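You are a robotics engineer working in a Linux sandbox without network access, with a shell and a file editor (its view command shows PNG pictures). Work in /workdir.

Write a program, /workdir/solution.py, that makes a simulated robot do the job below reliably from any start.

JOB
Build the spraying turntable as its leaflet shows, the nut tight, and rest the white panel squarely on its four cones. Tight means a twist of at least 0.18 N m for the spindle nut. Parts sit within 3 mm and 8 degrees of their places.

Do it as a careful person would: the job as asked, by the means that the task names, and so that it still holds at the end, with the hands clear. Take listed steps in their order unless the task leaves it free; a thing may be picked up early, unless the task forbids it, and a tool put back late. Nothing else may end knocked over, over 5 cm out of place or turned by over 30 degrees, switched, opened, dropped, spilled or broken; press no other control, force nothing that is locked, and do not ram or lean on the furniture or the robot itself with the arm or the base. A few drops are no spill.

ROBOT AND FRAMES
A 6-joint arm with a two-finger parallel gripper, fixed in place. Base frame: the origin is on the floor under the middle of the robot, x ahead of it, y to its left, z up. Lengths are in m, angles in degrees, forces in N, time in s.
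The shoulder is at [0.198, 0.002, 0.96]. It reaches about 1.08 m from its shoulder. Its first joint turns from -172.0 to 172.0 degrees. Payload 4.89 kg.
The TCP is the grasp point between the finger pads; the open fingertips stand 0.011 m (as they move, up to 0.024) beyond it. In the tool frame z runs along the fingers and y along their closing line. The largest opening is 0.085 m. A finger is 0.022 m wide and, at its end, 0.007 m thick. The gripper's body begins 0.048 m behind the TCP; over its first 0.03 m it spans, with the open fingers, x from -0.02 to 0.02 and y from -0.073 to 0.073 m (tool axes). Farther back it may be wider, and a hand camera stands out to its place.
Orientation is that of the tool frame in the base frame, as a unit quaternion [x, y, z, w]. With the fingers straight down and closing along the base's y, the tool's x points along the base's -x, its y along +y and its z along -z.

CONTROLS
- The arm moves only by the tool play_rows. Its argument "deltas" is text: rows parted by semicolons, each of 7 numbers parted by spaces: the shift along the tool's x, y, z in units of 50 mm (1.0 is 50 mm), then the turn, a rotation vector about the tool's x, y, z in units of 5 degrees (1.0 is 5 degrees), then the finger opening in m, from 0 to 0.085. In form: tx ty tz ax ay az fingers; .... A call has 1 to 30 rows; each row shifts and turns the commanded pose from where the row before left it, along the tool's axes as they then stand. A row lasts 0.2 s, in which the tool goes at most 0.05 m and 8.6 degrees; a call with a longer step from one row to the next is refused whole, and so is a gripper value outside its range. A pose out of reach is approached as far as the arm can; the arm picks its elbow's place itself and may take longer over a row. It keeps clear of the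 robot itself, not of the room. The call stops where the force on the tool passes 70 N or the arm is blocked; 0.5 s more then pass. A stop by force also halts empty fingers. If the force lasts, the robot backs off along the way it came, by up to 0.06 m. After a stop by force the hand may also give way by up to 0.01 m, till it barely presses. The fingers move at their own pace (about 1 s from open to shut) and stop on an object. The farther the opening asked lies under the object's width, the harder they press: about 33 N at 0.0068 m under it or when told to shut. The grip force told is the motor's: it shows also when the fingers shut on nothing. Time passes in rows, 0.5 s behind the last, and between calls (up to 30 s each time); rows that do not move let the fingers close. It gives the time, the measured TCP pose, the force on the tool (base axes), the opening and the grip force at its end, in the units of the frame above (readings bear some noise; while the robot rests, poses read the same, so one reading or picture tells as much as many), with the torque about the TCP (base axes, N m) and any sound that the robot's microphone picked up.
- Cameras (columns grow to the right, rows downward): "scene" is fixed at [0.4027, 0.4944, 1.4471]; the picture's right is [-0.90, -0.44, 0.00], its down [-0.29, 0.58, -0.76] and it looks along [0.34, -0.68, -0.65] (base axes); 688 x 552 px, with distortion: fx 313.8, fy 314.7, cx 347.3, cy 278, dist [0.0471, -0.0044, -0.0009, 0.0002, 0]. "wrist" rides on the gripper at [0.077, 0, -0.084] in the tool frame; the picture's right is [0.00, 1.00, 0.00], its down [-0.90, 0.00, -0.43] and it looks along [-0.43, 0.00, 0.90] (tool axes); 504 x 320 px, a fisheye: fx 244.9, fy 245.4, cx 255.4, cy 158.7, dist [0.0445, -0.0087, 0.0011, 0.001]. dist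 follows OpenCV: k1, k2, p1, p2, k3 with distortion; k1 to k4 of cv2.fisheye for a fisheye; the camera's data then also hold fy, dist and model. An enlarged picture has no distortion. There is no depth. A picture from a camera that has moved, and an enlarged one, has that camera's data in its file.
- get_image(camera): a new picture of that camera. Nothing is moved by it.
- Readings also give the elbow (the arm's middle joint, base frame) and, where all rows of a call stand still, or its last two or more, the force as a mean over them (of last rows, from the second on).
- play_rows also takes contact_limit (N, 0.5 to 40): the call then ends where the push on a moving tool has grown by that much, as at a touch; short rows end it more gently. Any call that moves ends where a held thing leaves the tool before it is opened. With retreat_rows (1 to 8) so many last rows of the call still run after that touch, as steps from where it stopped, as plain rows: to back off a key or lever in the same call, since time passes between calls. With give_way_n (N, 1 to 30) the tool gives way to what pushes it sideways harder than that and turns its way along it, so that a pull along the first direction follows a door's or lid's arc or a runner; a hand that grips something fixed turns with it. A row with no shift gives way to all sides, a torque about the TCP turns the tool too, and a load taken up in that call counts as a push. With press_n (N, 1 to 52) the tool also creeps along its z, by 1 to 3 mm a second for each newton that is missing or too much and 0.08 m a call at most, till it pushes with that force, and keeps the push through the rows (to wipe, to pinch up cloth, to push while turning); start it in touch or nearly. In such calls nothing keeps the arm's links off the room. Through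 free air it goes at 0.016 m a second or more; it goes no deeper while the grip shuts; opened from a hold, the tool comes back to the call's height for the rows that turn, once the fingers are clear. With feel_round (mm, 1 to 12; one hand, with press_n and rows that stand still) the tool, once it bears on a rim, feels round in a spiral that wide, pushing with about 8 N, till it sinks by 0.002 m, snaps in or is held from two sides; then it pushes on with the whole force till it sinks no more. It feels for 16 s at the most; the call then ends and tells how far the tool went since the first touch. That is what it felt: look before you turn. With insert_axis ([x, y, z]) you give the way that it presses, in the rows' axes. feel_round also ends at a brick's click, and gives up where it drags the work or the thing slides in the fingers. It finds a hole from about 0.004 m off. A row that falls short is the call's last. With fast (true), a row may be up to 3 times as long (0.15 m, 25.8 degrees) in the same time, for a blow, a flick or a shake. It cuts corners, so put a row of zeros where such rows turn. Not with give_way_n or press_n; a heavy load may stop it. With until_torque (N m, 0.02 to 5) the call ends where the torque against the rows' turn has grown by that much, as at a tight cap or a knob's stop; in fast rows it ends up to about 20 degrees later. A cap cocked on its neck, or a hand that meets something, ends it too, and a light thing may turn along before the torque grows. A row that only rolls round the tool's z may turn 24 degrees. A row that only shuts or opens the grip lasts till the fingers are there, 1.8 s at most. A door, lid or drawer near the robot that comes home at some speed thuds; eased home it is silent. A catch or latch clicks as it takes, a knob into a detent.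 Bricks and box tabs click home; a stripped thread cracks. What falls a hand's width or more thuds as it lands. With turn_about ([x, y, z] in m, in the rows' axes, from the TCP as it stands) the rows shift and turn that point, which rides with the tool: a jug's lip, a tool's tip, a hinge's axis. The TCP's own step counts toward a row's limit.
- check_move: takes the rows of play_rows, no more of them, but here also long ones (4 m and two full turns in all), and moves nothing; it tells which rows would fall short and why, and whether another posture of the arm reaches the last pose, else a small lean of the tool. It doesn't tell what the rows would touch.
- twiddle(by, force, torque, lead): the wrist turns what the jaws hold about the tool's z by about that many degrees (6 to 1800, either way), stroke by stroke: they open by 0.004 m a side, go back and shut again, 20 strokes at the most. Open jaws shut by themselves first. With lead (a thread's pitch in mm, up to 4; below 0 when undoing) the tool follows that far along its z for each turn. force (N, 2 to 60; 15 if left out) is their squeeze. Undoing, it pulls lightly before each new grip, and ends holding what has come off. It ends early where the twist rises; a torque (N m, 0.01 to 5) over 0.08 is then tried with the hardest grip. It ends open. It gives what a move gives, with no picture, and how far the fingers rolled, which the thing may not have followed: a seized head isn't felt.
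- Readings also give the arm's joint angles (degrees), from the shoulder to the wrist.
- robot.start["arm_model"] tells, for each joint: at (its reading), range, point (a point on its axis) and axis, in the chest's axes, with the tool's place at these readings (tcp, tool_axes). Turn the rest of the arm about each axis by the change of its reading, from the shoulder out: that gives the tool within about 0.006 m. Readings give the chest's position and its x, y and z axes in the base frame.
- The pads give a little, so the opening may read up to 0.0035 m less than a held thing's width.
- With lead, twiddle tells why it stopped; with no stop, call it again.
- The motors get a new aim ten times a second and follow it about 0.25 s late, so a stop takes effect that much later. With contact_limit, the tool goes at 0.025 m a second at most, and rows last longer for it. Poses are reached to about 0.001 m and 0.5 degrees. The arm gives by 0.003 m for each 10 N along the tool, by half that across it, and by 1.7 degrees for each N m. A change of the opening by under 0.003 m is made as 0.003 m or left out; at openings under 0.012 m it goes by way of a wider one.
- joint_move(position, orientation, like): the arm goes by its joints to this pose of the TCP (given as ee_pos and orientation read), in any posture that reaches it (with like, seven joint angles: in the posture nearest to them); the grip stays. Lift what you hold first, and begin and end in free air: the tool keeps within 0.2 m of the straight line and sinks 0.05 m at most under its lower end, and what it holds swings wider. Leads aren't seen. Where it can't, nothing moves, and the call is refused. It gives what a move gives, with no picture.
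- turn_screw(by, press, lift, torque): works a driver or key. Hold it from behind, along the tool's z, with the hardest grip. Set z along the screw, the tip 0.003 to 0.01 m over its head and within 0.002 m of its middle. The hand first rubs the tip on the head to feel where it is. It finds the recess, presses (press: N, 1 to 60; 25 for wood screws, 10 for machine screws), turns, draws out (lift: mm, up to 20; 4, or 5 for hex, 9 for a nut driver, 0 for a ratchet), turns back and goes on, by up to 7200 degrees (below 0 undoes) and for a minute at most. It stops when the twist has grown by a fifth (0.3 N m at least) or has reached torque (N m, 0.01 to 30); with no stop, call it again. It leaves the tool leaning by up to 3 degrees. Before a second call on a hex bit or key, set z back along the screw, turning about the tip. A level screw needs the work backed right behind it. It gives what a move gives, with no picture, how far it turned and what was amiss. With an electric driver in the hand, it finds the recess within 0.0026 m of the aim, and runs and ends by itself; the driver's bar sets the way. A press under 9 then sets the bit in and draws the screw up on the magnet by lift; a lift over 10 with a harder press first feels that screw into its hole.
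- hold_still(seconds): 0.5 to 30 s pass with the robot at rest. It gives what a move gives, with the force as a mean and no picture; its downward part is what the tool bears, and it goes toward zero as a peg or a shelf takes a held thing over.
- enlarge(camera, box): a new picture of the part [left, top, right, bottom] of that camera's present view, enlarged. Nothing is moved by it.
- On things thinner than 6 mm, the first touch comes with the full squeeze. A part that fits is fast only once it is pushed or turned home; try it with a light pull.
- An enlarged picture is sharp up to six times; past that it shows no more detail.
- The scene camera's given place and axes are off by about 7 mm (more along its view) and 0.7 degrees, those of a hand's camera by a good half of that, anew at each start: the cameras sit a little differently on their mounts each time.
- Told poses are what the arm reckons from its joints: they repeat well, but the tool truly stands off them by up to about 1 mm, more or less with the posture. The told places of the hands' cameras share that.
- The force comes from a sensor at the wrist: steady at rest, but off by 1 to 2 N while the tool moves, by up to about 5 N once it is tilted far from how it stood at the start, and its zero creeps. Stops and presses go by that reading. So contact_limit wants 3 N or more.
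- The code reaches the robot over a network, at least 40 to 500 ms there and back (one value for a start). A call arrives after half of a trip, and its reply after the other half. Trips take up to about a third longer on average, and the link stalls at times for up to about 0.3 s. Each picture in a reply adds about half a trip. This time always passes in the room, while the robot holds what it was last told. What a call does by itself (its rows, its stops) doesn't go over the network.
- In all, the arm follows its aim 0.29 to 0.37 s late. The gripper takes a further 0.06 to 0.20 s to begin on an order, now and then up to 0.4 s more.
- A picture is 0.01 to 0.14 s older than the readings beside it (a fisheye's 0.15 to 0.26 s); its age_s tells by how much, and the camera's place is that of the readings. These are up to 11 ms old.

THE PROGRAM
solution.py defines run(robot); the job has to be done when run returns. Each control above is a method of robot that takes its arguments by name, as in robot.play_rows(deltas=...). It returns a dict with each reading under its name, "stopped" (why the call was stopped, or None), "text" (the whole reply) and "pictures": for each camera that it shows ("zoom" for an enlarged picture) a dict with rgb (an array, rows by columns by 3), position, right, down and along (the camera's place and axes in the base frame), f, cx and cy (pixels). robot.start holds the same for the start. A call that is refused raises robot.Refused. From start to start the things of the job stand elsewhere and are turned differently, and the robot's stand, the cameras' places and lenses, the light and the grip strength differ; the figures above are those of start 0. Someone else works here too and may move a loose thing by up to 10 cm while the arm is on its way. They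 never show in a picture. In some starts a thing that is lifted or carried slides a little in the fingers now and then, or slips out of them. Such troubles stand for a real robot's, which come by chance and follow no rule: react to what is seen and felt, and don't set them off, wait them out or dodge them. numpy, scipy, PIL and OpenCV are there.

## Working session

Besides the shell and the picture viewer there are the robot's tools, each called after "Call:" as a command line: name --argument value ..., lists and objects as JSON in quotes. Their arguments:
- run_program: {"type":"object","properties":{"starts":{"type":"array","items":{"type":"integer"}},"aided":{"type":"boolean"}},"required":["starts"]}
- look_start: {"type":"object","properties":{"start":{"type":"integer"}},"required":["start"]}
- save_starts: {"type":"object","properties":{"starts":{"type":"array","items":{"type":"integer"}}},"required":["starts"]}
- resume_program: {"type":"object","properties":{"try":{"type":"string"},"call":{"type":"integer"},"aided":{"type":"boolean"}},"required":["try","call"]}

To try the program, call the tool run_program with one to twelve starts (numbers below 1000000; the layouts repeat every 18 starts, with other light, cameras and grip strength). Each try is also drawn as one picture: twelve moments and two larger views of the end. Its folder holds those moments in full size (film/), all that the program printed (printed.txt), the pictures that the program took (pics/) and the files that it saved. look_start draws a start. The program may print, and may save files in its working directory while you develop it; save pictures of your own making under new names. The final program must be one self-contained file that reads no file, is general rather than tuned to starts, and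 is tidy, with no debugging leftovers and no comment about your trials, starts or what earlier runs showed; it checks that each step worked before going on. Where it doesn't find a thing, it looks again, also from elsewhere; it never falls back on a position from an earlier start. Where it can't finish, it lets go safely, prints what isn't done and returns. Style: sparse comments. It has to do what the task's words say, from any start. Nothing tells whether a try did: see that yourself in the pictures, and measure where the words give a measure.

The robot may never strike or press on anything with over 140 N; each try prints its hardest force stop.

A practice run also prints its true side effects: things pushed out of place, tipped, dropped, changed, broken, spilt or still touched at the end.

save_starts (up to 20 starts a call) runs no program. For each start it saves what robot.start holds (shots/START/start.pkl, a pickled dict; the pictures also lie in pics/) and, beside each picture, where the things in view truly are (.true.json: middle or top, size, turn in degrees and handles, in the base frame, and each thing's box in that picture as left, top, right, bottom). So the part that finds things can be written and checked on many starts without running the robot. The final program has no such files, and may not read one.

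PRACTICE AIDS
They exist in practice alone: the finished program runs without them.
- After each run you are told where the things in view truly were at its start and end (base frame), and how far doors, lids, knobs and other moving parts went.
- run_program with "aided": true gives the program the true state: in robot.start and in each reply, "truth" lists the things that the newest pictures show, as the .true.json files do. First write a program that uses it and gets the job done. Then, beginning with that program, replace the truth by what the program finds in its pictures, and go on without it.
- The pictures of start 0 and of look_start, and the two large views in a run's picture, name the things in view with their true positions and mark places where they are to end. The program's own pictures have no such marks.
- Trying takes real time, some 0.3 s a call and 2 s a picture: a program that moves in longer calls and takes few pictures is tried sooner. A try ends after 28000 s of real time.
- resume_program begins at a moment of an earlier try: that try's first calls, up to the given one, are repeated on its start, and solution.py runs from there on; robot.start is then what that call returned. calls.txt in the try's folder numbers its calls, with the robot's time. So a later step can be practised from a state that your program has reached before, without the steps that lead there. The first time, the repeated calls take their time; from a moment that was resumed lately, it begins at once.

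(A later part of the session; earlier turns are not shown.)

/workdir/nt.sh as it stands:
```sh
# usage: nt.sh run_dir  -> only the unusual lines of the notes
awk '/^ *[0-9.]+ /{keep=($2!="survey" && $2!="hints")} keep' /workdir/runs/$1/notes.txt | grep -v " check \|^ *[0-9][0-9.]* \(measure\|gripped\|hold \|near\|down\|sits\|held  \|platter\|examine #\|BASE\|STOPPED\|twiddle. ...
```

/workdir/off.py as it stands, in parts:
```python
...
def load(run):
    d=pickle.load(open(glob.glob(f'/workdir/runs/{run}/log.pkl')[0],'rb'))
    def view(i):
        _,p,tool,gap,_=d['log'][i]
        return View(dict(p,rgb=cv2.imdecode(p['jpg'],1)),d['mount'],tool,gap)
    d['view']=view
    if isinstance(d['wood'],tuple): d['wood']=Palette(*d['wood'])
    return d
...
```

```bash
cd /workdir && sed -n 1,330p src/e_job.py
```

```text
# The job

# How many; width in the fingers; heights of the grip and the fingertips over the part's foot;
# height of its seat over the board; how far it slides to get there. All in mm, in the leaflet's order.
Spec = namedtuple('Spec', 'count width grip tips seat way')
KIT = {
    'caster': Spec(5, 22, 13, 8, 16, 7),
    'bush': Spec(1, 18, 36, 20, 16, 76),
    'platter': Spec(1, 36.4, 18, 10.5, 41, 51),
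    'collar': Spec(1, 28, 5, 1.5, 68, 24),
    'nut': Spec(1, 30, 10, 4, 83, 9),
    'cone': Spec(4, 22, 14, 4, 49.5, 11),
    'panel': Spec(1, 56, 9, 2, 99.5, 0),
}
NUT_HOME, NUT_PITCH, NUT_TORQUE = 76 * MM, 1.25, 0.26
# The board and the leaflets' stand behind it, measured from the turntable's base.
BOARD = np.array([(-0.175, -0.425), (0.155, 0.425)])
BOARD_THICKNESS = 9 * MM
BOARD_EDGES = np.vstack([np.linspace((x, BOARD[0, 1], 0), (x, BOARD[1, 1], 0), 300) for x in BOARD[:, 0]])
LEAFLETS = grid(0.12, 0.5, 0.015) @ [(0.4, 0, 1), (0, 1, 0), (0, 0, 0)] + (0.22, 0, 0.12)
TRAVEL = 0.118
SQUEEZE = 11 * MM
LEANS = (-40 * DEG, 58 * DEG)
Grasp = namedtuple('Grasp', 'tool width gap')


@functools.cache
def holds_on(kind):
    """Tool poses in the part's frame, the widths they take, and what speaks against each (mm)."""
    spec, height, found = KIT[kind], SHAPES[kind].height, []
    usual = spec.grip - spec.tips
    leans = [*range(-40, 57, 4)] + ([] if kind in FLAT else [*range(70, 320, 10)])
    alongs, asides = (range(-60, 61, 20), [0]) if kind == 'panel' else ([0], (0, -6, 6))
    for lean, depth, along, aside in itertools.product(leans, {usual, 7, 4.5, 2.5}, alongs, asides):
        if lean and depth > 7:
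            continue
        pads = frame((aside * MM, 0, depth * MM - fingertip(spec.width * MM)))
        jut = max(0.0, depth * np.cos(lean * DEG) + 11 * abs(np.sin(lean * DEG)) + 1 - spec.grip)
        bother = 12 * (lean != 0) + 6 * abs(wrap(lean * DEG)) + 25 * (lean > 60)
        found.append((hand((along * MM, 0, spec.grip * MM), 0, lean * DEG) @ pads, spec.width * MM,
                      bother + abs(usual - depth) + 0.7 * jut + 0.3 * abs(along) + 1.5 * abs(aside)))
    if kind not in FLAT:
        for side, aside in itertools.product((-1, 1), (0, -5, 5)):
            pads = frame((aside * MM, 0, 5 * MM - fingertip(height)))
            found.append((frame(UP * height / 2, (side * np.pi / 2, 0, 0)) @ pads, height, 60 + abs(aside)))
    spins = [upright((0, 0, 0), yaw * DEG) for yaw in range(0, 360, 180 if kind == 'panel' else 15)]
    return [(spin @ tool, width, cost) for spin in spins for tool, width, cost in found]


def ranked_holds(thing):
    ranked = []
    for tool, width, cost in holds_on(thing.kind):
        tool = thing.pose @ tool
        if tool[2, 2] < -0.45 and abs(tool[2, 1]) < 0.6:
            cost += 14 * (np.pi - tilt(tool)) + 40 * abs(tool[2, 1]) + 2 * abs(heading(tool))
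            ranked.append((tool, width, cost * MM))
    return sorted(ranked, key=lambda entry: entry[2])


class Job:
    def __init__(self, robot):
        self.robot, self.arm = robot, Arm(robot)
        self.base = self.palette = None
        self.loose, self.built = [], []
        self.held = None  # posed in the tool frame
        self.tight = False

    @property
    def floor(self):
        return self.base[2, 3]

    def ground(self, points):
        """The height of the board, or beside it of the table."""
        flat = apply(inv(self.base), points)[..., :2]
        beside = np.any((flat < BOARD[0] - 4 * MM) | (flat > BOARD[1] + 4 * MM), axis=-1)
        return self.floor - BOARD_THICKNESS * beside

    def placed(self, kind):
        return of_kind(kind, self.built)

    def wanted(self, kind):
        return KIT[kind].count - len(self.placed(kind))

    def seats(self, kind):
        """The free seats for that part, the farthest first."""
        if kind in ('cone', 'panel'):
            carriers, spots = [thing.pose for thing in self.placed('platter')], PEGS if kind == 'cone' else [(0, 0)]
        else:
            carriers, spots = [self.base], SOCKETS if kind == 'caster' else [(0, 0)]
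        seats = [upright([*apply(carrier, [*np.multiply(spot, MM), 0])[:2], self.floor + KIT[kind].seat * MM],
                         heading(carrier) + np.pi / 2 * (kind == 'platter')) for carrier in carriers for spot in spots]
        return sorted((seat for seat in seats if all(apart(seat, thing.pose) > 0.015 for thing in self.placed(kind))),
                      key=lambda seat: -seat[0, 3])

    # Keeping clear

    def obstacles(self, without=None):
        things = [thing.skin for thing in self.loose + self.built if thing is not without]
        return np.vstack([apply(self.base, LEAFLETS), apply(self.base, BASE.skin), *things])

    def bulk(self, tool):
        points = hand_corners(self.arm.gap)
        return apply(tool, np.vstack([points, self.held.skin]) if self.held else points)

    def lifted(self, tool, height=TRAVEL):
        return shifted(tool, UP * (self.floor + height - self.bulk(tool)[:, 2].min()))

    def workable(self, tool):
        return (abs(heading(tool)) < 106 * DEG and self.arm.overreach(self.lifted(tool)) < 0
                and self.arm.wrist_height(tool) > self.floor + 0.11)

    def go(self, *goals, **options):
        """Moves, and makes sure that what was held still is."""
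        done = self.arm.move(*goals, **options)
        if not done and not options:
            note('STOPPED', sounds(self.arm), self.arm.opening)
            self.arm.rest(1)
        self.check_grip()
        if not done and not options:
            raise Setback('the arm was stopped on its way')
        return done

    def check_grip(self):
        if self.held and self.arm.opening < self.arm.gap + SQUEEZE - 6 * MM:
            note('LOST', sounds(self.arm), self.arm.pose)
            lost, self.held = Thing(self.held.kind, self.arm.pose @ self.held.pose), None
            self.loose.append(self.settled(lost))
            raise Setback(f'the {lost.kind} slipped out')

    def rise(self, height=TRAVEL):
        if self.bulk(self.arm.aim)[:, 2].min() < self.floor + height - 2 * MM:
            self.go(self.lifted(self.arm.aim, height))

    def travel(self, tool, height=TRAVEL, gap=None):
        """Goes over everything on the board, to above the pose with its lowest point at `height`."""
        self.rise()
        if gap is not None and abs(gap - self.arm.gap) > MM:
            self.arm.grip(gap)
        self.go(*[self.lifted(tool, level) for level in dict.fromkeys((TRAVEL, height))])
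        self.arm.rest()

    def approach(self, tool, *heights):
        """Comes down on the pose in stages, between the fingers' planes; False at a touch."""
        way = UP - tool[:3, 1] * tool[2, 1]
        for height in heights:
            if not self.go(shifted(tool, way / way[2] * height), contact_limit=5):
                note('touch', sounds(self.arm), self.arm.pose)
                return False
            self.arm.rest()
        return True

    # Getting the bearings

    def hover(self, pose):
        self.go(self.arm.within_reach(pose))
        self.arm.rest()

    def find_base(self):
        arm = self.arm
        high = max(arm.aim[2, 3], arm.shoulder[2] + 0.2)
        for bearing in np.array([0, -35, 35, -70, 70]) * DEG:
            self.go(shifted(arm.aim, UP * (high - arm.aim[2, 3])))
            self.hover(hand([*(arm.shoulder + 0.5 * circle(bearing))[:2], high], bearing))
            rough = blue_disc(arm.look())
            if rough is not None:
                self.hover(hand(rough + UP * 0.22))
                rough = blue_disc(arm.look())
            if rough is not None and self.calibrate(rough):
                return
        raise Trouble('the turntable base was not found')

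    def calibrate(self, rough):
        """Views from several sides give both the base's pose and the camera's true place on the hand."""
        arm, sightings = self.arm, []
        guesses = [upright(rough, yaw * DEG) for yaw in range(-36, 36, 3)]
        for offset, yaw, lean in (((0, 0, 160), 0, 0), ((50, 0, 150), 0, 20), ((0, 20, 150), 80, 0),
                                  ((-90, 0, 140), 0, -25), ((0, -20, 150), -80, 0), ((0, 70, 150), 0, 0)):
            self.hover(hand(rough + np.multiply(offset, MM), yaw * DEG, lean * DEG))
            view = arm.zoom(rough + UP * 0.016 + circle(np.arange(12) * 30 * DEG) * 0.097)
            pose, = seek(BASE, guesses, view, grid(0.02, 0.02, 1.5 * MM), 2 * MM)
            for reach in (3 * MM, 1.5 * MM):
                pose, match = fit(BASE, pose, [view], (5, 5, 5), (0.5, 0.5, 3), reach)
            if match > 0.5:
                sightings.append((view, pose))
                guesses = [sightings[0][1]]
        pose = calibrate(sightings, arm.mount) if len(sightings) >= 5 else None
        if pose is None:
            return False
        self.base = upright(pose[:3, 3], wrap(heading(pose), 72 * DEG))
        view = sightings[0][0]
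        rings = [apply(self.base, circle(np.arange(60) * 6 * DEG) * radius + UP * 0.014) for radius in (0.093, 0.03)]
        self.palette = Palette(*np.median(view.sample(view.tones, view.pixel(rings)), axis=1))
        note('BASE', self.base, arm.mount, self.palette, len(sightings))
        return True

    # Finding the parts

    def support(self, spot):
        """The height of what a part at that spot would rest on."""
        if norm((spot - self.base[:3, 3])[:2]) > BASE.radius:
            return self.ground(spot)
        return self.floor + KIT['cone' if self.placed('platter') else 'bush'].seat * MM

    def spots(self, view):
        found = busy_spots(view, self.floor + 12 * MM)
        return [spot for spot in found if -0.25 < apply(inv(self.base), spot)[0] < 0.16]

    def standing_parts(self, view, spots):
        kinds = [kind for kind in KIT if kind not in FLAT and self.wanted(kind)]
        return [thing for spot in spots if norm((spot - self.base[:3, 3])[:2]) > 0.098
                for thing in standing_part(kinds, view, spot, self.ground(spot), self.palette)]

    def survey(self, nudge=0.0):
        """Looks over the whole board, then more closely for whatever is not standing on it."""
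        arm, small, flat, leads = self.arm, [], [], []
        self.rise()
        arm.grip(arm.OPEN)
        here = apply(inv(self.base), arm.aim[:3, 3])[1]
        for aside in np.array([-0.32, 0.0, 0.32]) * (-1 if here > 0 else 1):
            self.hover(hand(apply(self.base, (-0.07 + nudge, 0.9 * aside + nudge, 0.33))))
            kinds = [kind for kind in FLAT if self.wanted(kind)]
            if kinds:
                view = arm.look()
                places = apply(self.base, grid(0.17, 0.17, 5 * MM) + (-0.02, aside, 0))
                places = places[norm(places - self.base[:3, 3], axis=1) > 0.1]
                flat += [thing for kind in kinds for thing in flat_parts(kind, view, places, self.palette)]
            for tile in itertools.product((-0.135, 0.07), (aside - 0.08, aside + 0.08), (0.02,)):
                view = arm.zoom(apply(self.base, tile + grid(0.13, 0.11, 0.01)))
                spots = self.spots(view)
                small += self.standing_parts(view, spots)
                leads += [(view, spot) for spot in spots]
        found = distinct(small + [thing for kind in FLAT for thing in likeliest(of_kind(kind, flat))])
        former = self.loose
        self.loose = [thing for kind in KIT for thing in likeliest(of_kind(kind, found), self.wanted(kind))]
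        note('survey', *self.loose)
        for kind in filter(self.missing, KIT):
            self.search(kind, self.hints(kind, former, leads))

    def missing(self, kind):
        return self.wanted(kind) - len(of_kind(kind, self.loose))

    def is_new(self, thing):
        return not any(thing.touches(other) for other in self.loose + self.built)

    def hints(self, kind, former, leads):
        """Where a missing part was last, then what looks like it in any attitude, then its seats."""
        yield from of_kind(kind, former)
        if kind not in FLAT:
            known = [thing.middle for thing in self.loose + self.built if thing.kind not in FLAT]
            leads = [(view, spot) for view, spot in leads if all(norm((spot - other)[:2]) > 0.02 for other in known)]
            alike = [thing for view, spot in leads
                     for thing in part_anyhow(kind, [view], spot, self.support(spot), self.palette)]
            note('hints', len(leads), *likeliest(distinct(filter(self.is_new, alike)), 6))
            yield from likeliest(distinct(filter(self.is_new, alike)), 6)
        if kind == self.next_step():
            yield from (Thing(kind, seat) for seat in self.seats(kind))

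    def search(self, kind, hints):
        def may_be_it(thing):
            return kind in FLAT or self.is_new(thing) or self.seated(thing)

        for hint in filter(may_be_it, hints):
            self.loose += filter(may_be_it, self.examine(hint))
            if not self.missing(kind):
                return

    def covers(self):
        return [(thing.shape, thing.pose) for thing in self.built] + [(BASE, self.base)]

    def examine(self, hint):
        """Looks closely from two sides for the part near where it is thought to be."""
        arm, views = self.arm, []
        size = 1.3 * max(hint.shape.radius, hint.shape.height / 2) + 0.015
        for yaw in np.array([-50, 50]) * DEG:
            self.travel(arm.within_reach(self.lifted(hand(hint.middle, yaw))), gap=arm.OPEN)
            views.append(arm.zoom(hint.middle + circle(np.arange(8) * 45 * DEG) * size))
        found = part_anyhow(hint.kind, views, hint.middle, hint.skin[:, 2].min(), self.palette, self.covers())
        note('examine', *found, seen=found and (views[0], hint.shape, found[0].pose))
        note('examine', seen=found and (views[1], hint.shape, found[0].pose))
        return [thing for thing in found if thing.match > SURE - 0.07]

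    def measure(self, thing, view, margin, spin):
        """Refines a part's pose if the view shows it within `margin` and `spin` degrees; False if not."""
        shape, level = thing.shape, tilt(thing.pose) < DEG
        yaws = np.arange(-spin, spin + 1, 2) * DEG if thing.kind in FLAT else [0.0]
        step = shape.radius / 50 + 0.6 * MM
        guess, = seek(shape, [thing.pose @ upright((0, 0, 0), yaw) for yaw in yaws], view,
                      grid(margin, margin, step), step, most=300 if thing.kind in FLAT else 90)
        turn = (0, 0, 2 * (thing.kind in FLAT)) if level else (2, 2, 3)
        pose, match = fit(shape, guess, [view], (2, 2, 0.4), turn, covers=self.covers())
        note('measure', thing.kind, pose, match, (pose - thing.pose)[:3, 3], seen=(view, shape, pose))
        if match < SURE - 0.1 * (not level) or not colour_suits(thing.kind, pose, view, self.palette):
            return False
        thing.pose = pose
        return True

    def follow_platter(self):
        """The platter turns freely, so its pegs are measured anew."""
        (old,), cones = self.placed('platter'), self.placed('cone')
        shape = platter([any(norm(apply(old.pose, [*peg * MM, 0])[:2] - cone.middle[:2]) < 0.015 for cone in cones)
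                         for peg in PEGS])
        for yaw in np.array([0, 60, -60]) * DEG:
            self.travel(hand(old.middle + circle(yaw) * 0.03, yaw), gap=self.arm.OPEN)
            view = self.arm.close_up(old, 4 * MM)
            guess, = seek(shape, [old.pose @ upright((0, 0, 0), turn * DEG) for turn in range(-90, 90)], view,
                          np.zeros((1, 3)), 1.5 * MM, most=2000)
            pose, match = fit(shape, guess, [view], (0.5, 0.5, 0.3), (0, 0, 2))
            note('platter', (heading(pose) - heading(old.pose)) / DEG, (pose - old.pose)[:3, 3], match, seen=(view, shape, pose))
            if match > SURE:
                turned = upright(old.pose[:3, 3], heading(pose)) @ inv(old.pose)
                for thing in [old, *cones]:
                    thing.pose = turned @ thing.pose
                return
        raise Setback('the pegs were not seen')

    # Picking up

    def best_grasp(self, thing):
        points, edges, skin, rated = self.obstacles(thing), apply(self.base, BOARD_EDGES), thing.skin, []
        for tool, width, cost in ranked_holds(thing):
            corners = apply(tool, hand_corners(width))
            if ((corners[:, 2] - self.ground(corners)).min() < 0.8 * MM or not self.workable(tool)
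                    or min(clearance(tool, width, edges), clearance(tool, width + 3 * MM, skin)) < 0.8 * MM):
                continue
            for play in (14 * MM, 6 * MM):
                room = clearance(tool, width + play, points)
                if room > 1.5 * MM:
                    rated.append((cost - min(room, 10 * MM) - play, Grasp(tool, width, width + play)))
```

```bash
cd /workdir && sed -n 330,640p src/e_job.py
```

```text
                    rated.append((cost - min(room, 10 * MM) - play, Grasp(tool, width, width + play)))
                    break
            if len(rated) >= 40:
                break
        for _, grasp in sorted(rated, key=lambda entry: entry[0]):
            if self.arm.can_move(self.lifted(self.arm.aim), self.lifted(grasp.tool), grasp.tool):
                return grasp
        raise Setback(f'the {thing.kind} cannot be reached')

    def locate(self, thing):
        """Measures the part from above, and notes any neighbour that has come near."""
        grasp = self.best_grasp(thing)
        self.travel(grasp.tool, gap=grasp.gap)
        view = self.arm.close_up(thing, 0.015 if thing.kind in FLAT else 0.05)
        if not self.measure(thing, view, 0.015, 90 if thing.kind == 'platter' else 10):
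            found = self.examine(thing)
            if not found:
                raise Setback(f'the {thing.kind} is no longer there')
            thing.pose = found[0].pose
        self.loose += [other for other in self.standing_parts(view, self.spots(view)) if self.is_new(other)]

    def pick(self, thing):
        arm = self.arm
        self.locate(thing)
        tool, width, gap = self.best_grasp(thing)
        hold = inv(thing.pose) @ tool
        self.travel(tool, self.bulk(tool)[:, 2].min() - self.floor + 0.055, gap)
        if not self.measure(thing, arm.close_up(thing, 6 * MM), 5 * MM, 2):
            raise Setback(f'the {thing.kind} is no longer there')
        tool = thing.pose @ hold
        if not self.approach(tool, 0.05, 8 * MM, 0):
            raise Setback(f'the fingers met something beside the {thing.kind}')
        arm.grip(width - SQUEEZE)
        note('gripped', arm.opening, arm.state['grip_force'], arm.state['force'], arm.pose, (arm.pose - tool)[:3, 3], width, gap, hold)
        view = arm.close_up(thing, 6 * MM)
        guess, = seek(thing.shape, [thing.pose], view, grid(4 * MM, 4 * MM, 0.5 * MM), 0.7 * MM)
        turn = (0, 0.3, thing.kind in FLAT) if tilt(thing.pose) < DEG else (3, 3, 3)
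        pose, match = fit(thing.shape, guess, [view], (1, 1, 0.2), turn, axes=arm.pose[:3, :3])
        note('hold', inv(arm.pose) @ pose, (pose - thing.pose)[:3, 3], match, seen=(view, thing.shape, pose))
        if abs(arm.opening - width + MM) > 3.5 * MM or (match < 0.4 and tilt(thing.pose) < DEG):
            arm.grip(gap)
            raise Setback(f'the {thing.kind} was missed')
        self.loose.remove(thing)
        self.held = Thing(thing.kind, inv(arm.pose) @ pose, match)

    def check_hold(self):
        """Looks whether the part has slid or turned in the fingers; False if the view does not tell."""
        held = self.held
        self.check_grip()
        view = self.arm.close_up(Thing(held.kind, self.arm.pose @ held.pose), 0.012)
        seen = part_in_hand(held, view)
        note('SLID' if norm((seen.pose - held.pose)[[0, 2], 3]) > 1.5 * MM or seen.match < held.match - 0.12 else 'held ', inv(held.pose) @ seen.pose, held.match, seen.match, self.arm.opening, seen=(view, held.shape, view.tool @ seen.pose))
        if seen.match < min(held.match - 0.1, SURE):
            return False
        held.pose = seen.pose
        return True

    def resting_lean(self):
        """The lean of the hand that stands the held part upright or, if that is too far, lays it level."""
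        x, y, z = self.held.pose[:3, 2]
        lean = 0.0 if abs(y) > 0.7 else np.arctan2(x, -z)
        if abs(lean - np.clip(lean, *LEANS)) > 20 * DEG:
            lean -= np.sign(lean) * np.pi / 2
        return np.clip(lean, *LEANS)

    def set_down(self):
        """Puts the held part on a free piece of the board."""
        arm, held, lean = self.arm, self.held, self.resting_lean()
        points, radius = self.obstacles(), max(held.shape.radius, held.shape.height / 2)
        spots = apply(self.base, grid(0.13 - radius, 0.39 - radius, 0.025) - (0.02, 0, 0))
        rooms = np.array([norm((points - spot)[:, :2], axis=1).min() - radius for spot in spots])
        costs = 0.03 * norm(spots - arm.aim[:3, 3], axis=1) - np.minimum(rooms, 0.06)
        rated = []
        for index in [index for index in np.argsort(costs) if rooms[index] > 0.01][:30]:
            for yaw in np.arange(-90, 91, 30) * DEG:
                tool = hand((0, 0, 0), yaw, lean)
                tool = self.lifted(shifted(tool, spots[index] - apply(tool, held.middle)), 0)
                if self.workable(tool) and self.workable(hand(spots[index] + UP * 0.03)):
                    room = clearance(tool, arm.opening + 14 * MM, points)
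                    endways = abs((tool @ held.pose)[0, 2])
                    if room > 4 * MM:
                        rated.append((costs[index] - min(room, 0.02) + 0.002 * abs(yaw) + 0.02 * endways, tool))
        for _, tool in sorted(rated, key=lambda entry: entry[0]):
            if arm.can_move(self.lifted(arm.aim), self.lifted(tool), tool):
                self.travel(tool, 0.025)
                self.approach(tool, -6 * MM)
                note('set down', lean / DEG, arm.pose @ held.pose)
                self.loose.append(self.settled(Thing(held.kind, arm.pose @ held.pose).tidied()))
                self.let_go()
                return
        raise Trouble(f'there is no room to set the {held.kind} down')

    def settled(self, thing):
        """Where a part that has left the fingers is expected to rest."""
        pose = thing.pose if tilt(thing.pose) > 30 * DEG else upright(thing.pose[:3, 3], heading(thing.pose))
        drop = apply(pose, thing.shape.skin)[:, 2].min() - self.support(thing.middle)
        return Thing(thing.kind, shifted(pose, -UP * drop))

    def let_go(self):
        self.held = None
        self.arm.grip(self.arm.gap + SQUEEZE + 10 * MM)

    # Putting in place

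    def turned_seat(self, seat):
        """The seat, turned about its axis to where the hand has the most room."""
        held, points, rated = self.held, self.obstacles(), []
        for turn in np.arange(0, 360, 180 if held.kind in FLAT else 10) * DEG:
            tool = seat @ upright((0, 0, 0), turn) @ inv(held.pose)
            above = points[points[:, 2] > apply(tool, hand_corners(self.arm.opening))[:, 2].min()]
            room = clearance(tool, self.arm.opening + 10 * MM, above)
            rated.append((min(room, 10 * MM) - 0.002 * abs(heading(tool)) + self.workable(tool), tool @ held.pose))
        return max(rated, key=lambda entry: entry[0])[1]

    def insert(self, seat):
        """Lowers the held part till it is home, feeling round if it bears on a rim."""
        arm, way = self.arm, KIT[self.held.kind].way * MM

        def to_go():
            return (arm.pose @ self.held.pose - seat)[2, 3]

        for feel in ({}, {'feel_round': 3}, {'feel_round': 6}):
            self.approach(seat @ inv(self.held.pose), way + 10 * MM, way + 4 * MM)
            note('near', (arm.pose @ self.held.pose - seat)[:3, 3], arm.state['force'])
            tool = seat @ inv(self.held.pose)
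            for _ in range(4):
                self.go(shifted(tool, -UP * 3 * MM), contact_limit=5)
                before = to_go()
                note('down', (arm.pose @ self.held.pose - seat)[:3, 3], arm.state['force'])
                if self.held.kind == 'panel':
                    return True
                if before > 1.5 * MM:
                    arm.press(8, **feel)
                    self.check_grip()
                    note('pressed', feel, (arm.pose @ self.held.pose - seat)[:3, 3], arm.state['force'])
                if to_go() < 1.5 * MM:
                    return True
                if before - to_go() < MM:
                    break
                tool = shifted(arm.aim, -UP * to_go())
            self.check_hold()
            if to_go() < 3.5 * MM:
                return True
            self.go(shifted(arm.aim, UP * (way + 10 * MM - to_go())), contact_limit=15)
        return False

    def install(self):
        """Puts the held part on its seat, or down for a better grip."""
        kind, spec = self.held.kind, KIT[self.held.kind]

        def fit_to_place(limit):
            return kind == 'panel' or tilt(self.held.pose) > np.pi - limit

        if fit_to_place(6 * DEG):
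            seat = self.turned_seat(self.seats(kind)[0])
            self.travel(seat @ inv(self.held.pose), (spec.seat + spec.way + 25) * MM)
            if self.check_hold() and fit_to_place(10 * DEG) and self.insert(seat):
                self.let_go()
                self.confirm(Thing(kind, seat))
                return
        self.set_down()

    def sits(self, thing):
        """Looks from above whether the part is at that pose."""
        self.rise(thing.pose[2, 3] + thing.shape.height - self.floor + 0.012)
        self.arm.rest()
        view = self.arm.close_up(thing, 8 * MM)
        turn = (0, 0, 2 * (thing.kind in FLAT))
        covers = [cover for cover in self.covers() if cover[0] is not thing.shape or thing.kind == 'cone']
        pose, match = fit(thing.shape, thing.pose, [view], (2, 2, 2), turn, 3 * MM, covers)
        off = np.abs(apply(pose, thing.shape.skin) - thing.skin).max()
        note('sits', thing.kind, (pose - thing.pose)[:3, 3], off * 1000, match, seen=(view, thing.shape, pose))
        return match > SURE and off < 2.2 * MM

    def confirm(self, thing):
        if self.sits(thing):
            self.built.append(thing)
            return
        found = self.examine(thing)
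        self.loose += found or [thing]
        if not found:
            raise Setback(f'the {thing.kind} is not on its seat')

    def seated(self, thing):
        """The part as it sits on a free seat, or None if it is on none."""
        for seat in self.seats(thing.kind):
            if thing.kind == 'nut':
                seat[2, 3] = np.clip(thing.pose[2, 3], self.floor + NUT_HOME, seat[2, 3])
            square = thing.kind != 'panel' or abs(wrap(heading(thing.pose) - heading(seat), np.pi)) < 3 * DEG
            if norm((thing.pose - seat)[:3, 3]) < 2.5 * MM and tilt(thing.pose) < DEG and square:
                return Thing(thing.kind, upright(seat[:3, 3], heading(thing.pose)))
        return None

    def tighten(self):
        arm, spec, (nut,) = self.arm, KIT['nut'], self.placed('nut')
        tool = hand(nut.pose[:3, 3] + UP * (spec.tips * MM + fingertip(spec.width * MM)))
        self.travel(tool, gap=(spec.width + 10) * MM)
        if not self.approach(tool, 0.015, 0):
            raise Setback('the fingers did not get round the nut')
        for _ in range(6):
            arm.state = self.robot.twiddle(by=1800, torque=NUT_TORQUE, lead=NUT_PITCH)
            note('twiddle', (arm.pose - tool)[:3, 3], sounds(arm), arm.state['stopped'])
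            if arm.state['stopped']:
                break
        twisted = 'torque asked for' in (arm.state['stopped'] or '')
        arm.gap = arm.opening
        arm.rest()
        nut.pose[2, 3] = self.floor + NUT_HOME
        self.tight = self.sits(nut) and twisted
        if not self.tight:
            self.built.remove(nut)
            self.loose.append(nut)
            raise Setback('the nut did not go tight')

    # The steps

    def next_step(self):
        """The first of the leaflet's steps that is still open, or None."""
        for kind in KIT:
            if self.wanted(kind):
                return kind
            if kind == 'nut' and not self.tight:
                return 'tightening'
        return None

    def fit_one(self, kind, attempt):
        if kind in ('cone', 'panel'):
            self.follow_platter()
        for nudge in (0.04, -0.04):
            if not of_kind(kind, self.loose):
                self.survey(nudge)
        things = sorted(of_kind(kind, self.loose), key=lambda thing: apart(thing.pose, self.base))
        if not things:
            raise Trouble(f'the {kind} was not found')
        thing = next(filter(self.seated, things), None)
        if thing:
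            self.loose.remove(thing)
            self.built.append(self.seated(thing))
        else:
            self.pick(things[attempt % len(things)])
            self.install()

    def take_stock(self):
        if self.held:
            self.set_down()
        if self.base is None:
            self.find_base()
        self.survey()

    def build(self):
        attempts, in_doubt = Counter(), True
        while step := self.next_step():
            stage = step, len(self.built)
            if attempts[stage] >= 10:
                raise Trouble(f'the {step} failed again and again')
            try:
                if in_doubt:
                    self.take_stock()
                if step == 'tightening':
                    self.tighten()
                else:
                    self.fit_one(step, attempts[stage])
                in_doubt = False
            except (Setback, self.robot.Refused) as setback:
                note('SETBACK', setback)
                print(f'Looking again: {setback}.')
                in_doubt = True
            attempts[stage] += 1

    def withdraw(self):
        """Puts down whatever is held, if need be right where it is, and takes the hand clear."""
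        failures = (Setback, Trouble, self.robot.Refused)
        with contextlib.suppress(*failures):
            if self.held:
                self.set_down()
        with contextlib.suppress(*failures):
            if self.held:
                self.arm.move(self.lifted(self.arm.aim, -BOARD_THICKNESS), contact_limit=5)
                self.let_go()
            if self.base is not None:
                self.rise(0.2)

    def undone(self):
        parts = [f'{self.wanted(kind)} x {kind}' for kind in KIT if self.wanted(kind)]
        return parts + ['tightening the nut'] * (not self.tight)


def run(robot):
    job = Job(robot)
    try:
        job.build()
    except Exception as trouble:
        note(traceback.format_exc())
        print(f'Stopped: {trouble}.')
    job.withdraw()
    print(f'Not done: {", ".join(job.undone())}.' if job.undone() else 'The turntable is built.')
```

```bash
cd /workdir && ls runs | tail -8 && sh nt.sh 013_start22 170 | tail -60 | head -90; echo ------; sh nt.sh 013_start32 170 | head -120
```

```text
012_start6
012_start7
013_start20
013_start22
013_start23
013_start25
013_start29
013_start32
 405.3 pressed {'feel_round': 6} (3.85 -0.98 20.14) [0.1, 0.5, 2.6] 
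 405.3 SLID [-3.0 0.2 5.4 | 0.1 5.0 -0.1] 0.7537 0.7085 0.0216 #26 v79
 417.1 touch  [561.7 -322.8 776.7 | 0.2 169.9 -0.5] 
 417.1 set down -10.21 [566.0 -322.0 747.6 | 0.0 0.1 -0.1] 
 439.7 DROP caster 6 13 
 446.3 LOST [] [772.0 -97.7 827.0 | 16.0 -178.9 -0.2] 
 446.3 SETBACK the caster slipped out 
 487.2 examine 
    caster [761.7 -102.6 783.3 | -33.0 121.3 17.3] 0.65 #30 v98
 505.4 examine 
    caster [604.8 -231.5 758.9 | -19.6 88.1 19.8] 0.63 #32 v100
 543.0 touch  [666.4 -357.2 777.0 | -109.7 109.8 30.0] 
 543.0 set down -30.53 [665.5 -359.4 758.5 | -69.2 68.8 69.2] 
 569.2 DROP caster 6 8 
 575.4 LOST [] [770.5 -97.3 827.9 | -0.5 -179.9 -0.2] 
 575.4 SETBACK the caster slipped out 
 618.2 examine 
    caster [604.8 -231.5 758.6 | -19.7 88.2 19.8] 0.64 #40 v123
 636.7 examine 
    caster [666.2 -359.6 758.0 | -68.8 68.5 69.9] 0.59 #42 v125
 655.9 examine 
    caster [770.6 -97.1 763.5 | 0.0 0.0 0.0] 0.67 #44 v127
 655.9 SETBACK the caster cannot be reached 
 710.4 examine 
    caster [604.9 -231.4 758.5 | -19.7 87.8 19.9] 0.63 #46 v144
 729.3 examine 
    caster [665.9 -359.3 758.5 | -68.4 68.2 70.1] 0.58 #48 v146
 769.5 touch  [573.8 -223.8 774.8 | 0.0 139.8 -0.1] 
 769.5 set down -40 [590.7 -222.4 750.7 | 0.8 -0.0 0.3] 
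 809.5 touch  [630.0 -386.7 777.0 | 32.2 -121.8 16.8] 
 809.5 set down 54.72 [615.0 -396.5 751.5 | -0.4 1.0 -150.4] 
 834.8 DROP caster 1 16 
 842.0 LOST [] [728.6 -39.7 829.0 | 31.2 -176.8 -0.0] 
 842.0 SETBACK the caster slipped out 
 867.7 SETBACK the caster cannot be reached 
 945.9 SETBACK the caster cannot be reached 
1022.5 SETBACK the caster cannot be reached 
1103.3 pressed {} (-0.50 -0.00 -0.33) [-3.0, -1.6, 0.5] 
1106.8 SETBACK the caster cannot be reached 
1157.1 examine 
    cone [715.8 -261.7 748.3 | 0.0 0.0 0.0] 0.75 #74 v247
1157.1 SETBACK the caster cannot be reached 
1194.0 SETBACK the caster cannot be reached 
1229.0 SETBACK the caster cannot be reached 
1279.2 examine 
    cone [715.6 -261.9 747.9 | 0.0 0.0 0.0] 0.69 #76 v294
1279.2 SETBACK the caster cannot be reached 
1315.7 SETBACK the caster cannot be reached 
1352.8 SETBACK the caster cannot be reached 
1389.1 SETBACK the caster cannot be reached 
1424.7 SETBACK the caster cannot be reached 
1460.2 SETBACK the caster cannot be reached 
1460.2 Traceback (most recent call last):
  File "solution.py", line 1382, in run
    job.build()
    ~~~~~~~~~^^
  File "solution.py", line 1346, in build
    raise Trouble(f'the {step} failed again and again')
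<run_path>.Trouble: the caster failed again and again
 
------
 106.3 pressed {} (0.23 -0.24 0.11) [-0.2, 0.2, 0.7] 
 133.8 DROP caster 7 9 
 139.6 LOST [] [630.3 -202.4 829.5 | -31.3 -176.9 -0.4] 
 139.6 SETBACK the caster slipped out 
 181.8 examine 
    caster [632.6 -192.7 776.0 | 61.9 52.6 -84.3] 0.71 #9 v47
 217.4 touch  [631.6 -203.9 823.7 | 14.9 179.3 0.2] 
 222.1 pressed {} (0.82 -0.87 25.73) [0.5, -0.1, 1.3] 
 225.3 touch  [632.2 -204.5 822.3 | 14.9 179.3 0.4] 
 245.1 pressed {'feel_round': 3} (2.42 2.58 23.54) [-0.3, -0.2, 2.6] 
 264.8 pressed {'feel_round': 3} (5.63 2.96 23.55) [0.0, 0.2, 0.9] 
 267.4 touch  [637.4 -201.6 820.5 | 15.1 178.7 0.2] 
 287.1 pressed {'feel_round': 6} (1.78 -1.40 23.14) [1.7, -0.7, 2.9] 
 287.1 SLID [1.3 -0.0 -1.2 | -0.1 3.1 0.0] 0.771 0.7074 0.0216 #17 v55
 297.1 touch  [488.7 -322.2 780.1 | 0.2 175.9 0.0] 
 297.1 set down -4.367 [492.9 -320.9 746.4 | -0.1 0.2 -0.4] 
 329.2 touch  [632.6 -203.6 821.2 | 23.0 178.1 -0.9] 
 334.0 pressed {} (0.57 -0.36 23.85) [0.7, 0.2, 3.5] 
 339.2 touch  [632.5 -203.8 817.0 | 22.4 177.8 -0.2] 
 358.9 pressed {'feel_round': 3} (-1.12 -2.41 18.51) [1.6, 0.6, 2.4] 
 358.9 SLID [1.1 1.4 4.1 | -0.1 0.1 0.0] 0.7896 0.7119 0.0216 #23 v61
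 361.8 touch  [630.5 -205.5 815.4 | 21.6 177.5 -0.9] 
 381.5 pressed {'feel_round': 6} (1.92 3.44 22.36) [-0.1, 0.4, 0.5] 
 391.9 touch  [541.3 3.5 774.9 | 0.0 179.0 0.2] 
 391.9 set down -0.8237 [542.2 4.9 747.4 | 0.5 -0.0 -45.4] 
 418.7 DROP caster 4 13 
 425.4 LOST [] [631.5 -202.8 828.8 | 15.3 179.0 -0.2] 
 425.4 SETBACK the caster slipped out 
 467.1 examine 
    caster [630.9 -192.1 779.0 | 68.4 68.8 -69.4] 0.66 #28 v81
 510.8 touch  [536.3 -495.0 773.7 | 0.3 -124.1 -0.0] 
 510.8 set down 55.94 [518.7 -495.2 747.0 | -0.0 0.6 -180.0] 
 571.6 DROP caster 1 4 
 576.9 LOST [] [540.8 5.0 899.1 | 0.2 -179.9 -0.4] 
 576.9 SETBACK the caster slipped out 
 618.3 examine 
    caster [547.9 35.1 761.1 | 85.1 67.6 -74.3] 0.43 #41 v109
 660.9 examine 
 660.9 examine 
 679.4 examine 
 679.4 examine 
 699.6 examine 
    caster [543.3 16.2 759.2 | -57.6 74.7 58.7] 0.50 #43 v115
 699.6 SETBACK the caster cannot be reached 
 760.1 examine 
    caster [543.3 16.2 759.1 | -57.2 74.9 58.4] 0.56 #45 v132
 793.0 DROP caster 4 18 
 800.6 LOST [] [631.0 -88.8 828.9 | 31.4 -176.9 -0.0] 
 800.6 SETBACK the caster slipped out 
 844.9 examine 
    caster [543.2 16.2 759.1 | -57.2 74.6 58.6] 0.57 #50 v152
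 865.3 examine 
 865.3 examine 
 907.7 examine 
 907.7 examine 
 927.2 examine 
 927.2 examine 
 946.9 examine 
    caster [654.4 37.8 794.4 | 44.7 134.3 -16.1] 0.21 #52 v160
 967.4 examine 
 967.4 examine 
 986.5 examine 
    caster [508.4 -418.2 760.4 | -113.4 25.4 113.2] 0.63 #54 v164
1006.4 examine 
1006.4 examine 
1048.4 examine 
    cone [384.7 -241.3 750.6 | -22.0 87.9 22.0] 0.81 #56 v168
1092.9 touch  [485.2 29.3 774.2 | -0.1 -124.1 0.1] 
1092.9 set down 56.14 [467.2 29.9 749.5 | -0.3 -0.2 179.6] 
1094.2 SETBACK the caster cannot be reached 
1146.3 examine 
    caster [508.5 -418.1 759.8 | -113.3 25.2 113.5] 0.64 #61 v188
1166.7 examine 
    cone [384.4 -241.3 750.6 | -22.1 88.0 22.0] 0.68 #63 v190
1204.9 touch  [484.6 -421.6 772.5 | 0.4 -125.3 -0.0] 
1204.9 set down 54.75 [468.4 -420.5 747.5 | 0.1 0.2 -179.6] 
1246.1 SETBACK the caster cannot be reached 
1298.6 examine 
    cone [384.5 -241.5 750.6 | -22.1 87.9 22.1] 0.57 #73 v215
1324.4 DROP caster 1 12 
1331.0 LOST [] [565.1 -181.3 828.1 | 0.2 179.7 -0.9] 
1331.0 SETBACK the caster slipped out 
1373.7 examine 
    cone [384.6 -241.4 751.0 | -22.1 88.0 22.1] 0.71 #78 v235
1373.7 SETBACK the caster cannot be reached 
1426.9 examine 
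    cone [384.4 -241.2 750.4 | -22.0 87.9 22.1] 0.80 #80 v252
1467.8 SETBACK the caster cannot be reached 
1520.9 examine 
    cone [384.6 -241.2 751.3 | -21.9 87.9 22.0] 0.84 #87 v274
1520.9 SETBACK the caster cannot be reached 
1574.1 examine 
    cone [384.6 -241.3 750.5 | -22.0 87.9 22.1] 0.80 #89 v291
1574.1 SETBACK the caster cannot be reached 
1626.9 examine 
    cone [384.5 -241.4 750.4 | -22.0 87.9 22.0] 0.72 #91 v308
1626.9 SETBACK the caster cannot be reached 
1679.3 examine 
    cone [384.5 -241.4 750.5 | -22.0 87.8 22.1] 0.84 #93 v325
1679.3 SETBACK the caster cannot be reached 
1730.8 examine 
    cone [384.6 -241.3 750.5 | -22.0 87.9 22.1] 0.83 #95 v342
1730.8 SETBACK the caster cannot be reached 
1782.4 examine 
    cone [384.6 -241.2 750.8 | -22.0 88.0 22.1] 0.71 #97 v359
1782.4 SETBACK the caster cannot be reached 
1833.9 examine 
    cone [384.5 -241.4 750.6 | -22.0 87.8 22.1] 0.85 #99 v376
1833.9 SETBACK the caster cannot be reached 
1884.8 examine 
    cone [384.4 -241.3 750.9 | -22.0 87.9 22.0] 0.85 #101 v393
1884.8 SETBACK the caster cannot be reached 
1934.8 examine 
    cone [384.4 -241.4 750.8 | -22.1 88.0 22.1] 0.78 #103 v410
1934.8 SETBACK the caster cannot be reached 
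1934.8 Traceback (most recent call last):
  File "solution.py", line 1382, in run
    job.build()
    ~~~~~~~~~^^
  File "solution.py", line 1346, in build
```

```bash
cd /workdir && grep -n -B3 -A3 "STOPPED" runs/013_start23/notes.txt | cut -c1-420 | head -60; ls runs/013_start23 | head -20; python3 -c "
import pickle
d=pickle.load(open('shots/0/start.pkl','rb'))
print(d['arm_model'])"
```

```text
21-  92.6 gripped 0.0216 35.8 [0.2, 0.0, 0.2] [650.6 -18.5 779.3 | -0.4 180.0 0.0] (0.06 0.18 -0.90) 0.022 0.036 [0.0 0.0 32.0 | 0.0 180.0 0.0] 
22-  92.6 hold [0.1 -0.5 31.1 | 0.4 -179.9 -0.0] (-0.06 -0.31 -0.04) 0.7764 #3 v26
23-  94.8 DROP caster 3 9 
24:  99.0 STOPPED [] 0.0115 
25- 100.8 LOST [] [823.4 -45.9 827.1 | -0.4 179.9 0.5] 
26- 100.8 SETBACK the caster slipped out 
27- 127.4 survey 
--
56- 204.6 measure caster [647.4 -114.6 748.2 | 0.0 0.0 0.0] 0.8288 (-0.03 -0.15 -0.23) #7 v47
57- 215.4 gripped 0.0216 35.4 [0.1, -0.4, 0.9] [647.7 -114.7 780.1 | -23.3 -178.0 -0.0] (0.26 -0.08 -0.11) 0.022 0.036 [0.0 0.0 32.0 | 23.5 178.5 -0.0] 
58- 215.4 hold [-0.1 -0.3 31.9 | 23.3 178.1 -0.0] (0.07 -0.33 -0.05) 0.7809 #8 v48
59: 217.4 STOPPED ['stopped in row 4: the held thing left the tool; the commanded pose is now the measured one'] 0.0107 
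60- 219.2 LOST [] [647.7 -114.8 898.1 | -23.3 -178.0 -0.0] 
61- 219.2 SETBACK the caster slipped out 
62- 243.1 survey 
--
111- 434.9 measure caster [795.9 -14.8 763.8 | 0.0 0.0 0.0] 0.8215 (-0.60 0.05 0.05) #23 v82
112- 445.6 gripped 0.0216 32.5 [-0.3, -0.2, 0.8] [795.9 -15.0 795.9 | -0.4 179.8 0.4] (-0.01 -0.21 0.08) 0.022 0.036 [0.0 0.0 32.0 | 0.0 180.0 0.0] 
113- 445.6 hold [-0.2 -0.3 32.1 | 0.4 -179.8 -0.4] (0.29 -0.36 -0.00) 0.7787 #24 v83
114: 450.1 STOPPED ['stopped in row 7: the held thing left the tool; the commanded pose is now the measured one'] 0.0111 
115- 451.9 LOST [] [781.9 -103.0 828.5 | -30.4 -177.3 -0.4] 
116- 451.9 SETBACK the caster slipped out 
117- 478.7 survey 
--
148- 577.7 gripped 0.0221 32.6 [-0.6, 0.0, 0.5] [717.9 -344.9 780.4 | 22.7 178.5 0.2] (-0.02 -0.17 0.23) 0.022 0.036 [0.0 0.0 32.0 | 23.5 178.5 -0.0] 
149- 577.7 hold [0.3 -0.4 32.3 | -22.7 -178.4 -0.2] (-0.37 -0.40 -0.06) 0.7677 #34 v108
150- 579.8 DROP caster 2 15 
151: 585.2 STOPPED [] 0.0105 
152- 587.0 LOST [] [781.7 -103.1 829.1 | -69.3 165.7 0.0] 
153- 587.0 SETBACK the caster slipped out 
154- 614.4 survey 
--
176- 681.3 gripped 0.0221 33.5 [-1.3, -0.3, -0.2] [604.9 -369.7 780.4 | 0.0 179.9 0.2] (0.10 -0.06 0.13) 0.022 0.036 [0.0 0.0 32.0 | 0.0 180.0 0.0] 
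177- 681.3 hold [-0.5 -0.6 32.1 | -0.0 -179.9 -0.2] (0.67 -0.64 -0.00) 0.7698 #41 v130
178- 683.5 DROP caster 8 14 
179: 688.7 STOPPED [] 0.0111 
180- 690.5 LOST [] [779.8 -101.6 826.8 | 76.5 -162.5 -0.2] 
181- 690.5 SETBACK the caster slipped out 
182- 717.8 survey 
--
245- 977.0 gripped 0.0216 32.8 [0.6, 1.0, 0.2] [617.7 -108.7 776.2 | -108.1 107.9 32.4] (-0.32 -0.30 -0.40) 0.022 0.036 [-17.8 0.0 25.0 | 158.9 -0.0 84.5] 
246- 977.0 hold [-11.9 -0.7 29.7 | 159.8 0.1 81.6] (0.38 1.19 -0.51) 0.7739 #65 v169
247- 977.0 check every row is in reach 
248: 990.1 STOPPED ['the forearm leant on something, up to 96 N', 'hardest press of base, trunk or arm so far: 95 N', 'stops so far: 1', 'stopped in row 14: the arm was blocked (forearm on something outside); the commanded pose is now the measured one'] 0.0216 
249- 993.2 SETBACK the arm was stopped on its way 
250- 993.2 check every row is in reach 
251: 997.1 STOPPED ['the forearm leant on something, up to 61 N', 'hardest press of base, trunk or arm so far: 95 N', 'stops so far: 2', 'stopped in row 4: the arm was blocked (forearm on something outside); the commanded pose is now the measured one'] 0.0216 
252- 998.9 SETBACK the arm was stopped on its way 
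253- 998.9 check every row is in reach 
254:1001.5 STOPPED ['the forearm leant on something, up to 76 N', 'hardest press of base, trunk or arm so far: 95 N', 'stops so far: 3', 'stopped in row 3: the arm was blocked (forearm on something outside); the commanded pose is now the measured one'] 0.0216 
255-1003.2 SETBACK the arm was stopped on its way 
256-1003.2 check every row is in reach 
257:1005.8 STOPPED ['the forearm leant on something, up to 39 N', 'hardest press of base, trunk or arm so far: 95 N', 'stops so far: 4', 'stopped in row 3: the arm was blocked (forearm on something outside); the commanded pose is now the measured one'] 0.0216 
258-1007.6 SETBACK the arm was stopped on its way 
259-1007.6 check every row is in reach 
260:1010.1 STOPPED ['the forearm leant on something, up to 48 N', 'hardest press of base, trunk or arm so far: 95 N', 'stops so far: 5', 'stopped in row 3: the arm was blocked (forearm on something outside); the commanded pose is now the measured one'] 0.0216 
261-1011.9 SETBACK the arm was stopped on its way 
262-1011.9 check every row is in reach 
263:1014.4 STOPPED ['the forearm leant on something, up to 73 N', 'hardest press of base, trunk or arm so far: 95 N', 'stops so far: 6', 'stopped in row 3: the arm was blocked (forearm on something outside); the commanded pose is now the measured one'] 0.0216 
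264-1016.2 SETBACK the arm was stopped on its way 
calls.txt
film
film.png
log.pkl
m001.jpg
m002.jpg
m003.jpg
m004.jpg
m005.jpg
m006.jpg
m007.jpg
m008.jpg
m009.jpg
m010.jpg
m011.jpg
m012.jpg
m013.jpg
m014.jpg
m015.jpg
m016.jpg
{'at': [-89.32, -10.46, 0.0, 112.32, 101.86, 90.0, -89.31], 'range': [[-170.0, 170.0], [-95.0, 112.0], [0.0, 0.0], [2.0, 164.0], [-66.0, 273.0], [-170.0, 170.0], [-175.0, 175.0]], 'point': [[0.06, 0.0, 0.0], [0.198, 0.0016, 0.0], [0.198, 0.0016, 0.0], [0.0661, 0.0773, 0.4179], [0.0706, -0.3064, 0.3374], [0.1976, -0.3049, 0.3374], [0.1988, -0.4048, 0.2374]], 'axis': [[0.0, 0.0, 1.0], [0.9999, 0.0119, 0.0], [0.0, 0.0, 0.0], [0.9999, 0.0119, 0.0], [-0.9999, -0.0119, 0.0], [-0.0119, 0.9999, 0.0], [0.0001, 0.0, -1.0]], 'slides': [False, False, False, False, False, False, False], 'tcp': [0.1988, -0.4049, 0.0954], 'tool_axes': [[-1.0, 0.0001, -0.0001], [0.0001, 1.0, 0.0], [0.0001, 0.0, -1.0]]}
```

```bash
cd /workdir && grep -n " 97[0-9]\.\| 98[0-9]\.\| 99[0-9]\." runs/013_start23/calls.txt | cut -c1-250 | head -20; head -3 runs/013_start23/calls.txt; sed -n 225,248p runs/013_start23/notes.txt | cut -c1-200; grep -n -B8 -A8 "leant" runs/013_start29/notes.txt | cut -c1-260 | head -60; ls runs/013_start23/film; grep BASE runs/013_start2[39]/notes.txt
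```

```text
512:512 971.6 s play_rows
513:513 972.9 s hold_still
514:514 974.1 s play_rows
515:515 975.4 s hold_still
516:516 977.0 s play_rows
517:517 977.3 s enlarge
518:518 978.0 s check_move
519:519 979.7 s play_rows
520:520 986.6 s play_rows
521:521 990.1 s play_rows
522:522 993.2 s hold_still
523:523 993.7 s check_move
524:524 994.8 s play_rows
525:525 997.1 s play_rows
526:526 998.9 s hold_still
527:527 999.3 s check_move
1 0.9 s play_rows
2 3.0 s play_rows
3 4.3 s hold_still
 878.5 measure caster [764.2 -157.1 769.7 | 105.3 107.4 -34.1] 0.615 (-0.32 0.02 0.01) #56 v160
 889.4 gripped 0.0221 35.7 [-0.5, 0.2, 0.8] [764.6 -166.2 777.6 | -123.8 -126.6 -4.3] (0.20 -0.16 -0.50) 0.022 0.036 [-12.2 -0.0 -1.5 | 0.0 40.0 -0.0] 
 889.4 hold [9.0 0.4 8.4 | -0.2 -38.8 0.1] (0.49 0.48 0.21) 0.61 #57 v161
 889.4 check every row is in reach 
 906.7 touch ["stopped in row 1: the force on the tool changed by as much as was asked; the commanded pose now lies on the row's line, as far along as the tool got"] [619.3 -357.9 774.3 | -104.3 103.9
 906.7 set down -40 [618.9 -359.4 762.1 | -77.5 77.4 64.3] 
 908.4 check every row is in reach 
 919.3 measure caster [725.0 -318.2 748.4 | 0.0 0.0 0.0] 0.802 (-0.10 -0.58 -0.00) #58 v162
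 919.3 check every row is in reach 
 923.2 measure caster [724.6 -318.1 748.3 | 0.0 0.0 0.0] 0.8334 (-0.37 0.10 -0.13) #59 v163
 934.1 gripped 0.0221 35.3 [-0.3, -0.6, 0.0] [724.4 -317.8 780.2 | -0.4 -179.7 -0.5] (-0.23 0.31 -0.06) 0.022 0.036 [0.0 0.0 32.0 | 0.0 180.0 0.0] 
 934.1 hold [-0.1 -0.4 32.0 | 0.4 179.8 0.5] (-0.35 0.09 -0.06) 0.7257 #60 v164
 941.4 held  [0.0 -0.2 -0.9 | 0.1 0.2 0.0] 0.7257 0.7296 0.0216 #61 v165
 947.0 near (-0.77 -0.37 11.42) [-1.2, -0.4, 0.3] 
 948.6 down (0.07 0.02 0.32) [-0.7, -0.1, 0.7] 
 952.2 sits caster (-0.11 0.17 0.30) 0.3005 0.8713 #62 v166
 952.2 check every row is in reach 
 962.4 measure caster [618.1 -83.6 758.5 | 69.0 68.8 -69.7] 0.6691 (0.04 0.61 -0.07) #63 v167
 962.4 check every row is in reach 
 966.2 measure caster [618.1 -83.5 758.6 | 69.2 68.8 -69.7] 0.7796 (0.00 0.08 0.10) #64 v168
 977.0 gripped 0.0216 32.8 [0.6, 1.0, 0.2] [617.7 -108.7 776.2 | -108.1 107.9 32.4] (-0.32 -0.30 -0.40) 0.022 0.036 [-17.8 0.0 25.0 | 158.9 -0.0 84.5] 
 977.0 hold [-11.9 -0.7 29.7 | 159.8 0.1 81.6] (0.38 1.19 -0.51) 0.7739 #65 v169
 977.0 check every row is in reach 
 990.1 STOPPED ['the forearm leant on something, up to 96 N', 'hardest press of base, trunk or arm so far: 95 N', 'stops so far: 1', 'stopped in row 14: the arm was blocked (forearm on something outsi
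168- 735.8 measure caster [642.8 -434.0 759.4 | 68.7 69.7 -68.7] 0.6195 (0.58 1.05 -0.09) #45 v117
169- 735.8 check every row is in reach 
170- 739.9 measure caster [642.8 -434.2 759.3 | 68.7 69.3 -69.1] 0.7217 (0.07 -0.20 -0.08) #46 v118
171- 750.5 gripped 0.0216 39.3 [0.0, -0.1, -1.4] [643.5 -458.4 775.2 | -108.8 107.7 33.3] (0.46 -0.41 -0.39) 0.022 0.036 [-16.2 -0.0 23.9 | 158.9 -0.0 84.5] 
172- 750.5 hold [-11.4 -0.0 26.7 | -158.4 0.1 -84.2] (0.30 0.08 0.02) 0.829 #47 v119
173- 750.5 check would fall short: row 7, 8 (row 7: joint 3 at its end (1 is at the shoulder); short by 0.002 m and 11.0 degrees; another posture of the arm reaches the last pose) 
174- 750.5 check would fall short: row 7, 8, 9 (row 7: joint 3 at its end (1 is at the shoulder); short by 0.002 m and 11.0 degrees; another posture of the arm reaches the last pose) 
175- 750.5 check every row is in reach 
176: 765.6 STOPPED ['the forearm leant on something, up to 80 N', 'hardest press of base, trunk or arm so far: 79 N', 'stops so far: 1', 'stopped in row 16: the arm was blocked (forearm on something outside); the commanded pose is now the measured one'] 0.0216
177- 767.3 SETBACK the arm was stopped on its way 
178- 767.3 check would fall short: row 2 (row 2: joint 3 at its end (1 is at the shoulder); short by 0.011 m and 3.0 degrees; another posture of the arm reaches the last pose) 
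179- 767.3 check would fall short: row 2 (row 2: joint 3 at its end (1 is at the shoulder); short by 0.026 m and 4.0 degrees; another posture of the arm reaches the last pose) 
180- 767.3 check every row is in reach 
181- 777.8 touch ['hardest press of base, trunk or arm so far: 79 N', 'stops so far: 1', "stopped in row 1: the force on the tool changed by as much as was asked; the commanded pose now lies on the row's line, as far along as the tool got"] [532.5 177.5 773.6 
182- 777.8 set down 55.97 [516.8 177.4 749.2 | 0.0 -1.0 -179.7] 
183- 806.6 survey 
184-    caster [560.0 -421.5 748.3 | 0.0 0.0 0.0] 0.81 
00_0s.png
01_40s.png
02_64s.png
03_99s.png
04_144s.png
05_215s.png
06_332s.png
07_412s.png
08_564s.png
09_810s.png
10_899s.png
11_1048s.png
runs/013_start23/notes.txt:  41.5 BASE [762.9 -46.4 748.1 | 0.0 0.0 0.2] [-1.0 2.3 6.2 | 0.0 0.4 -0.0] Palette(board=array([5.1471195, 4.956107 , 4.5992074], dtype=float32), base=array([4.345624 , 4.611618 , 4.7725687], dtype=float32)) 6 
runs/013_start29/notes.txt:  41.8 BASE [661.7 -97.5 748.5 | 0.0 0.0 0.0] [1.8 2.0 6.1 | 0.2 -0.3 -0.2] Palette(board=array([4.9830284, 4.8122816, 4.4524093], dtype=float32), base=array([4.1673884, 4.482342 , 4.6972914], dtype=float32)) 6 
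```

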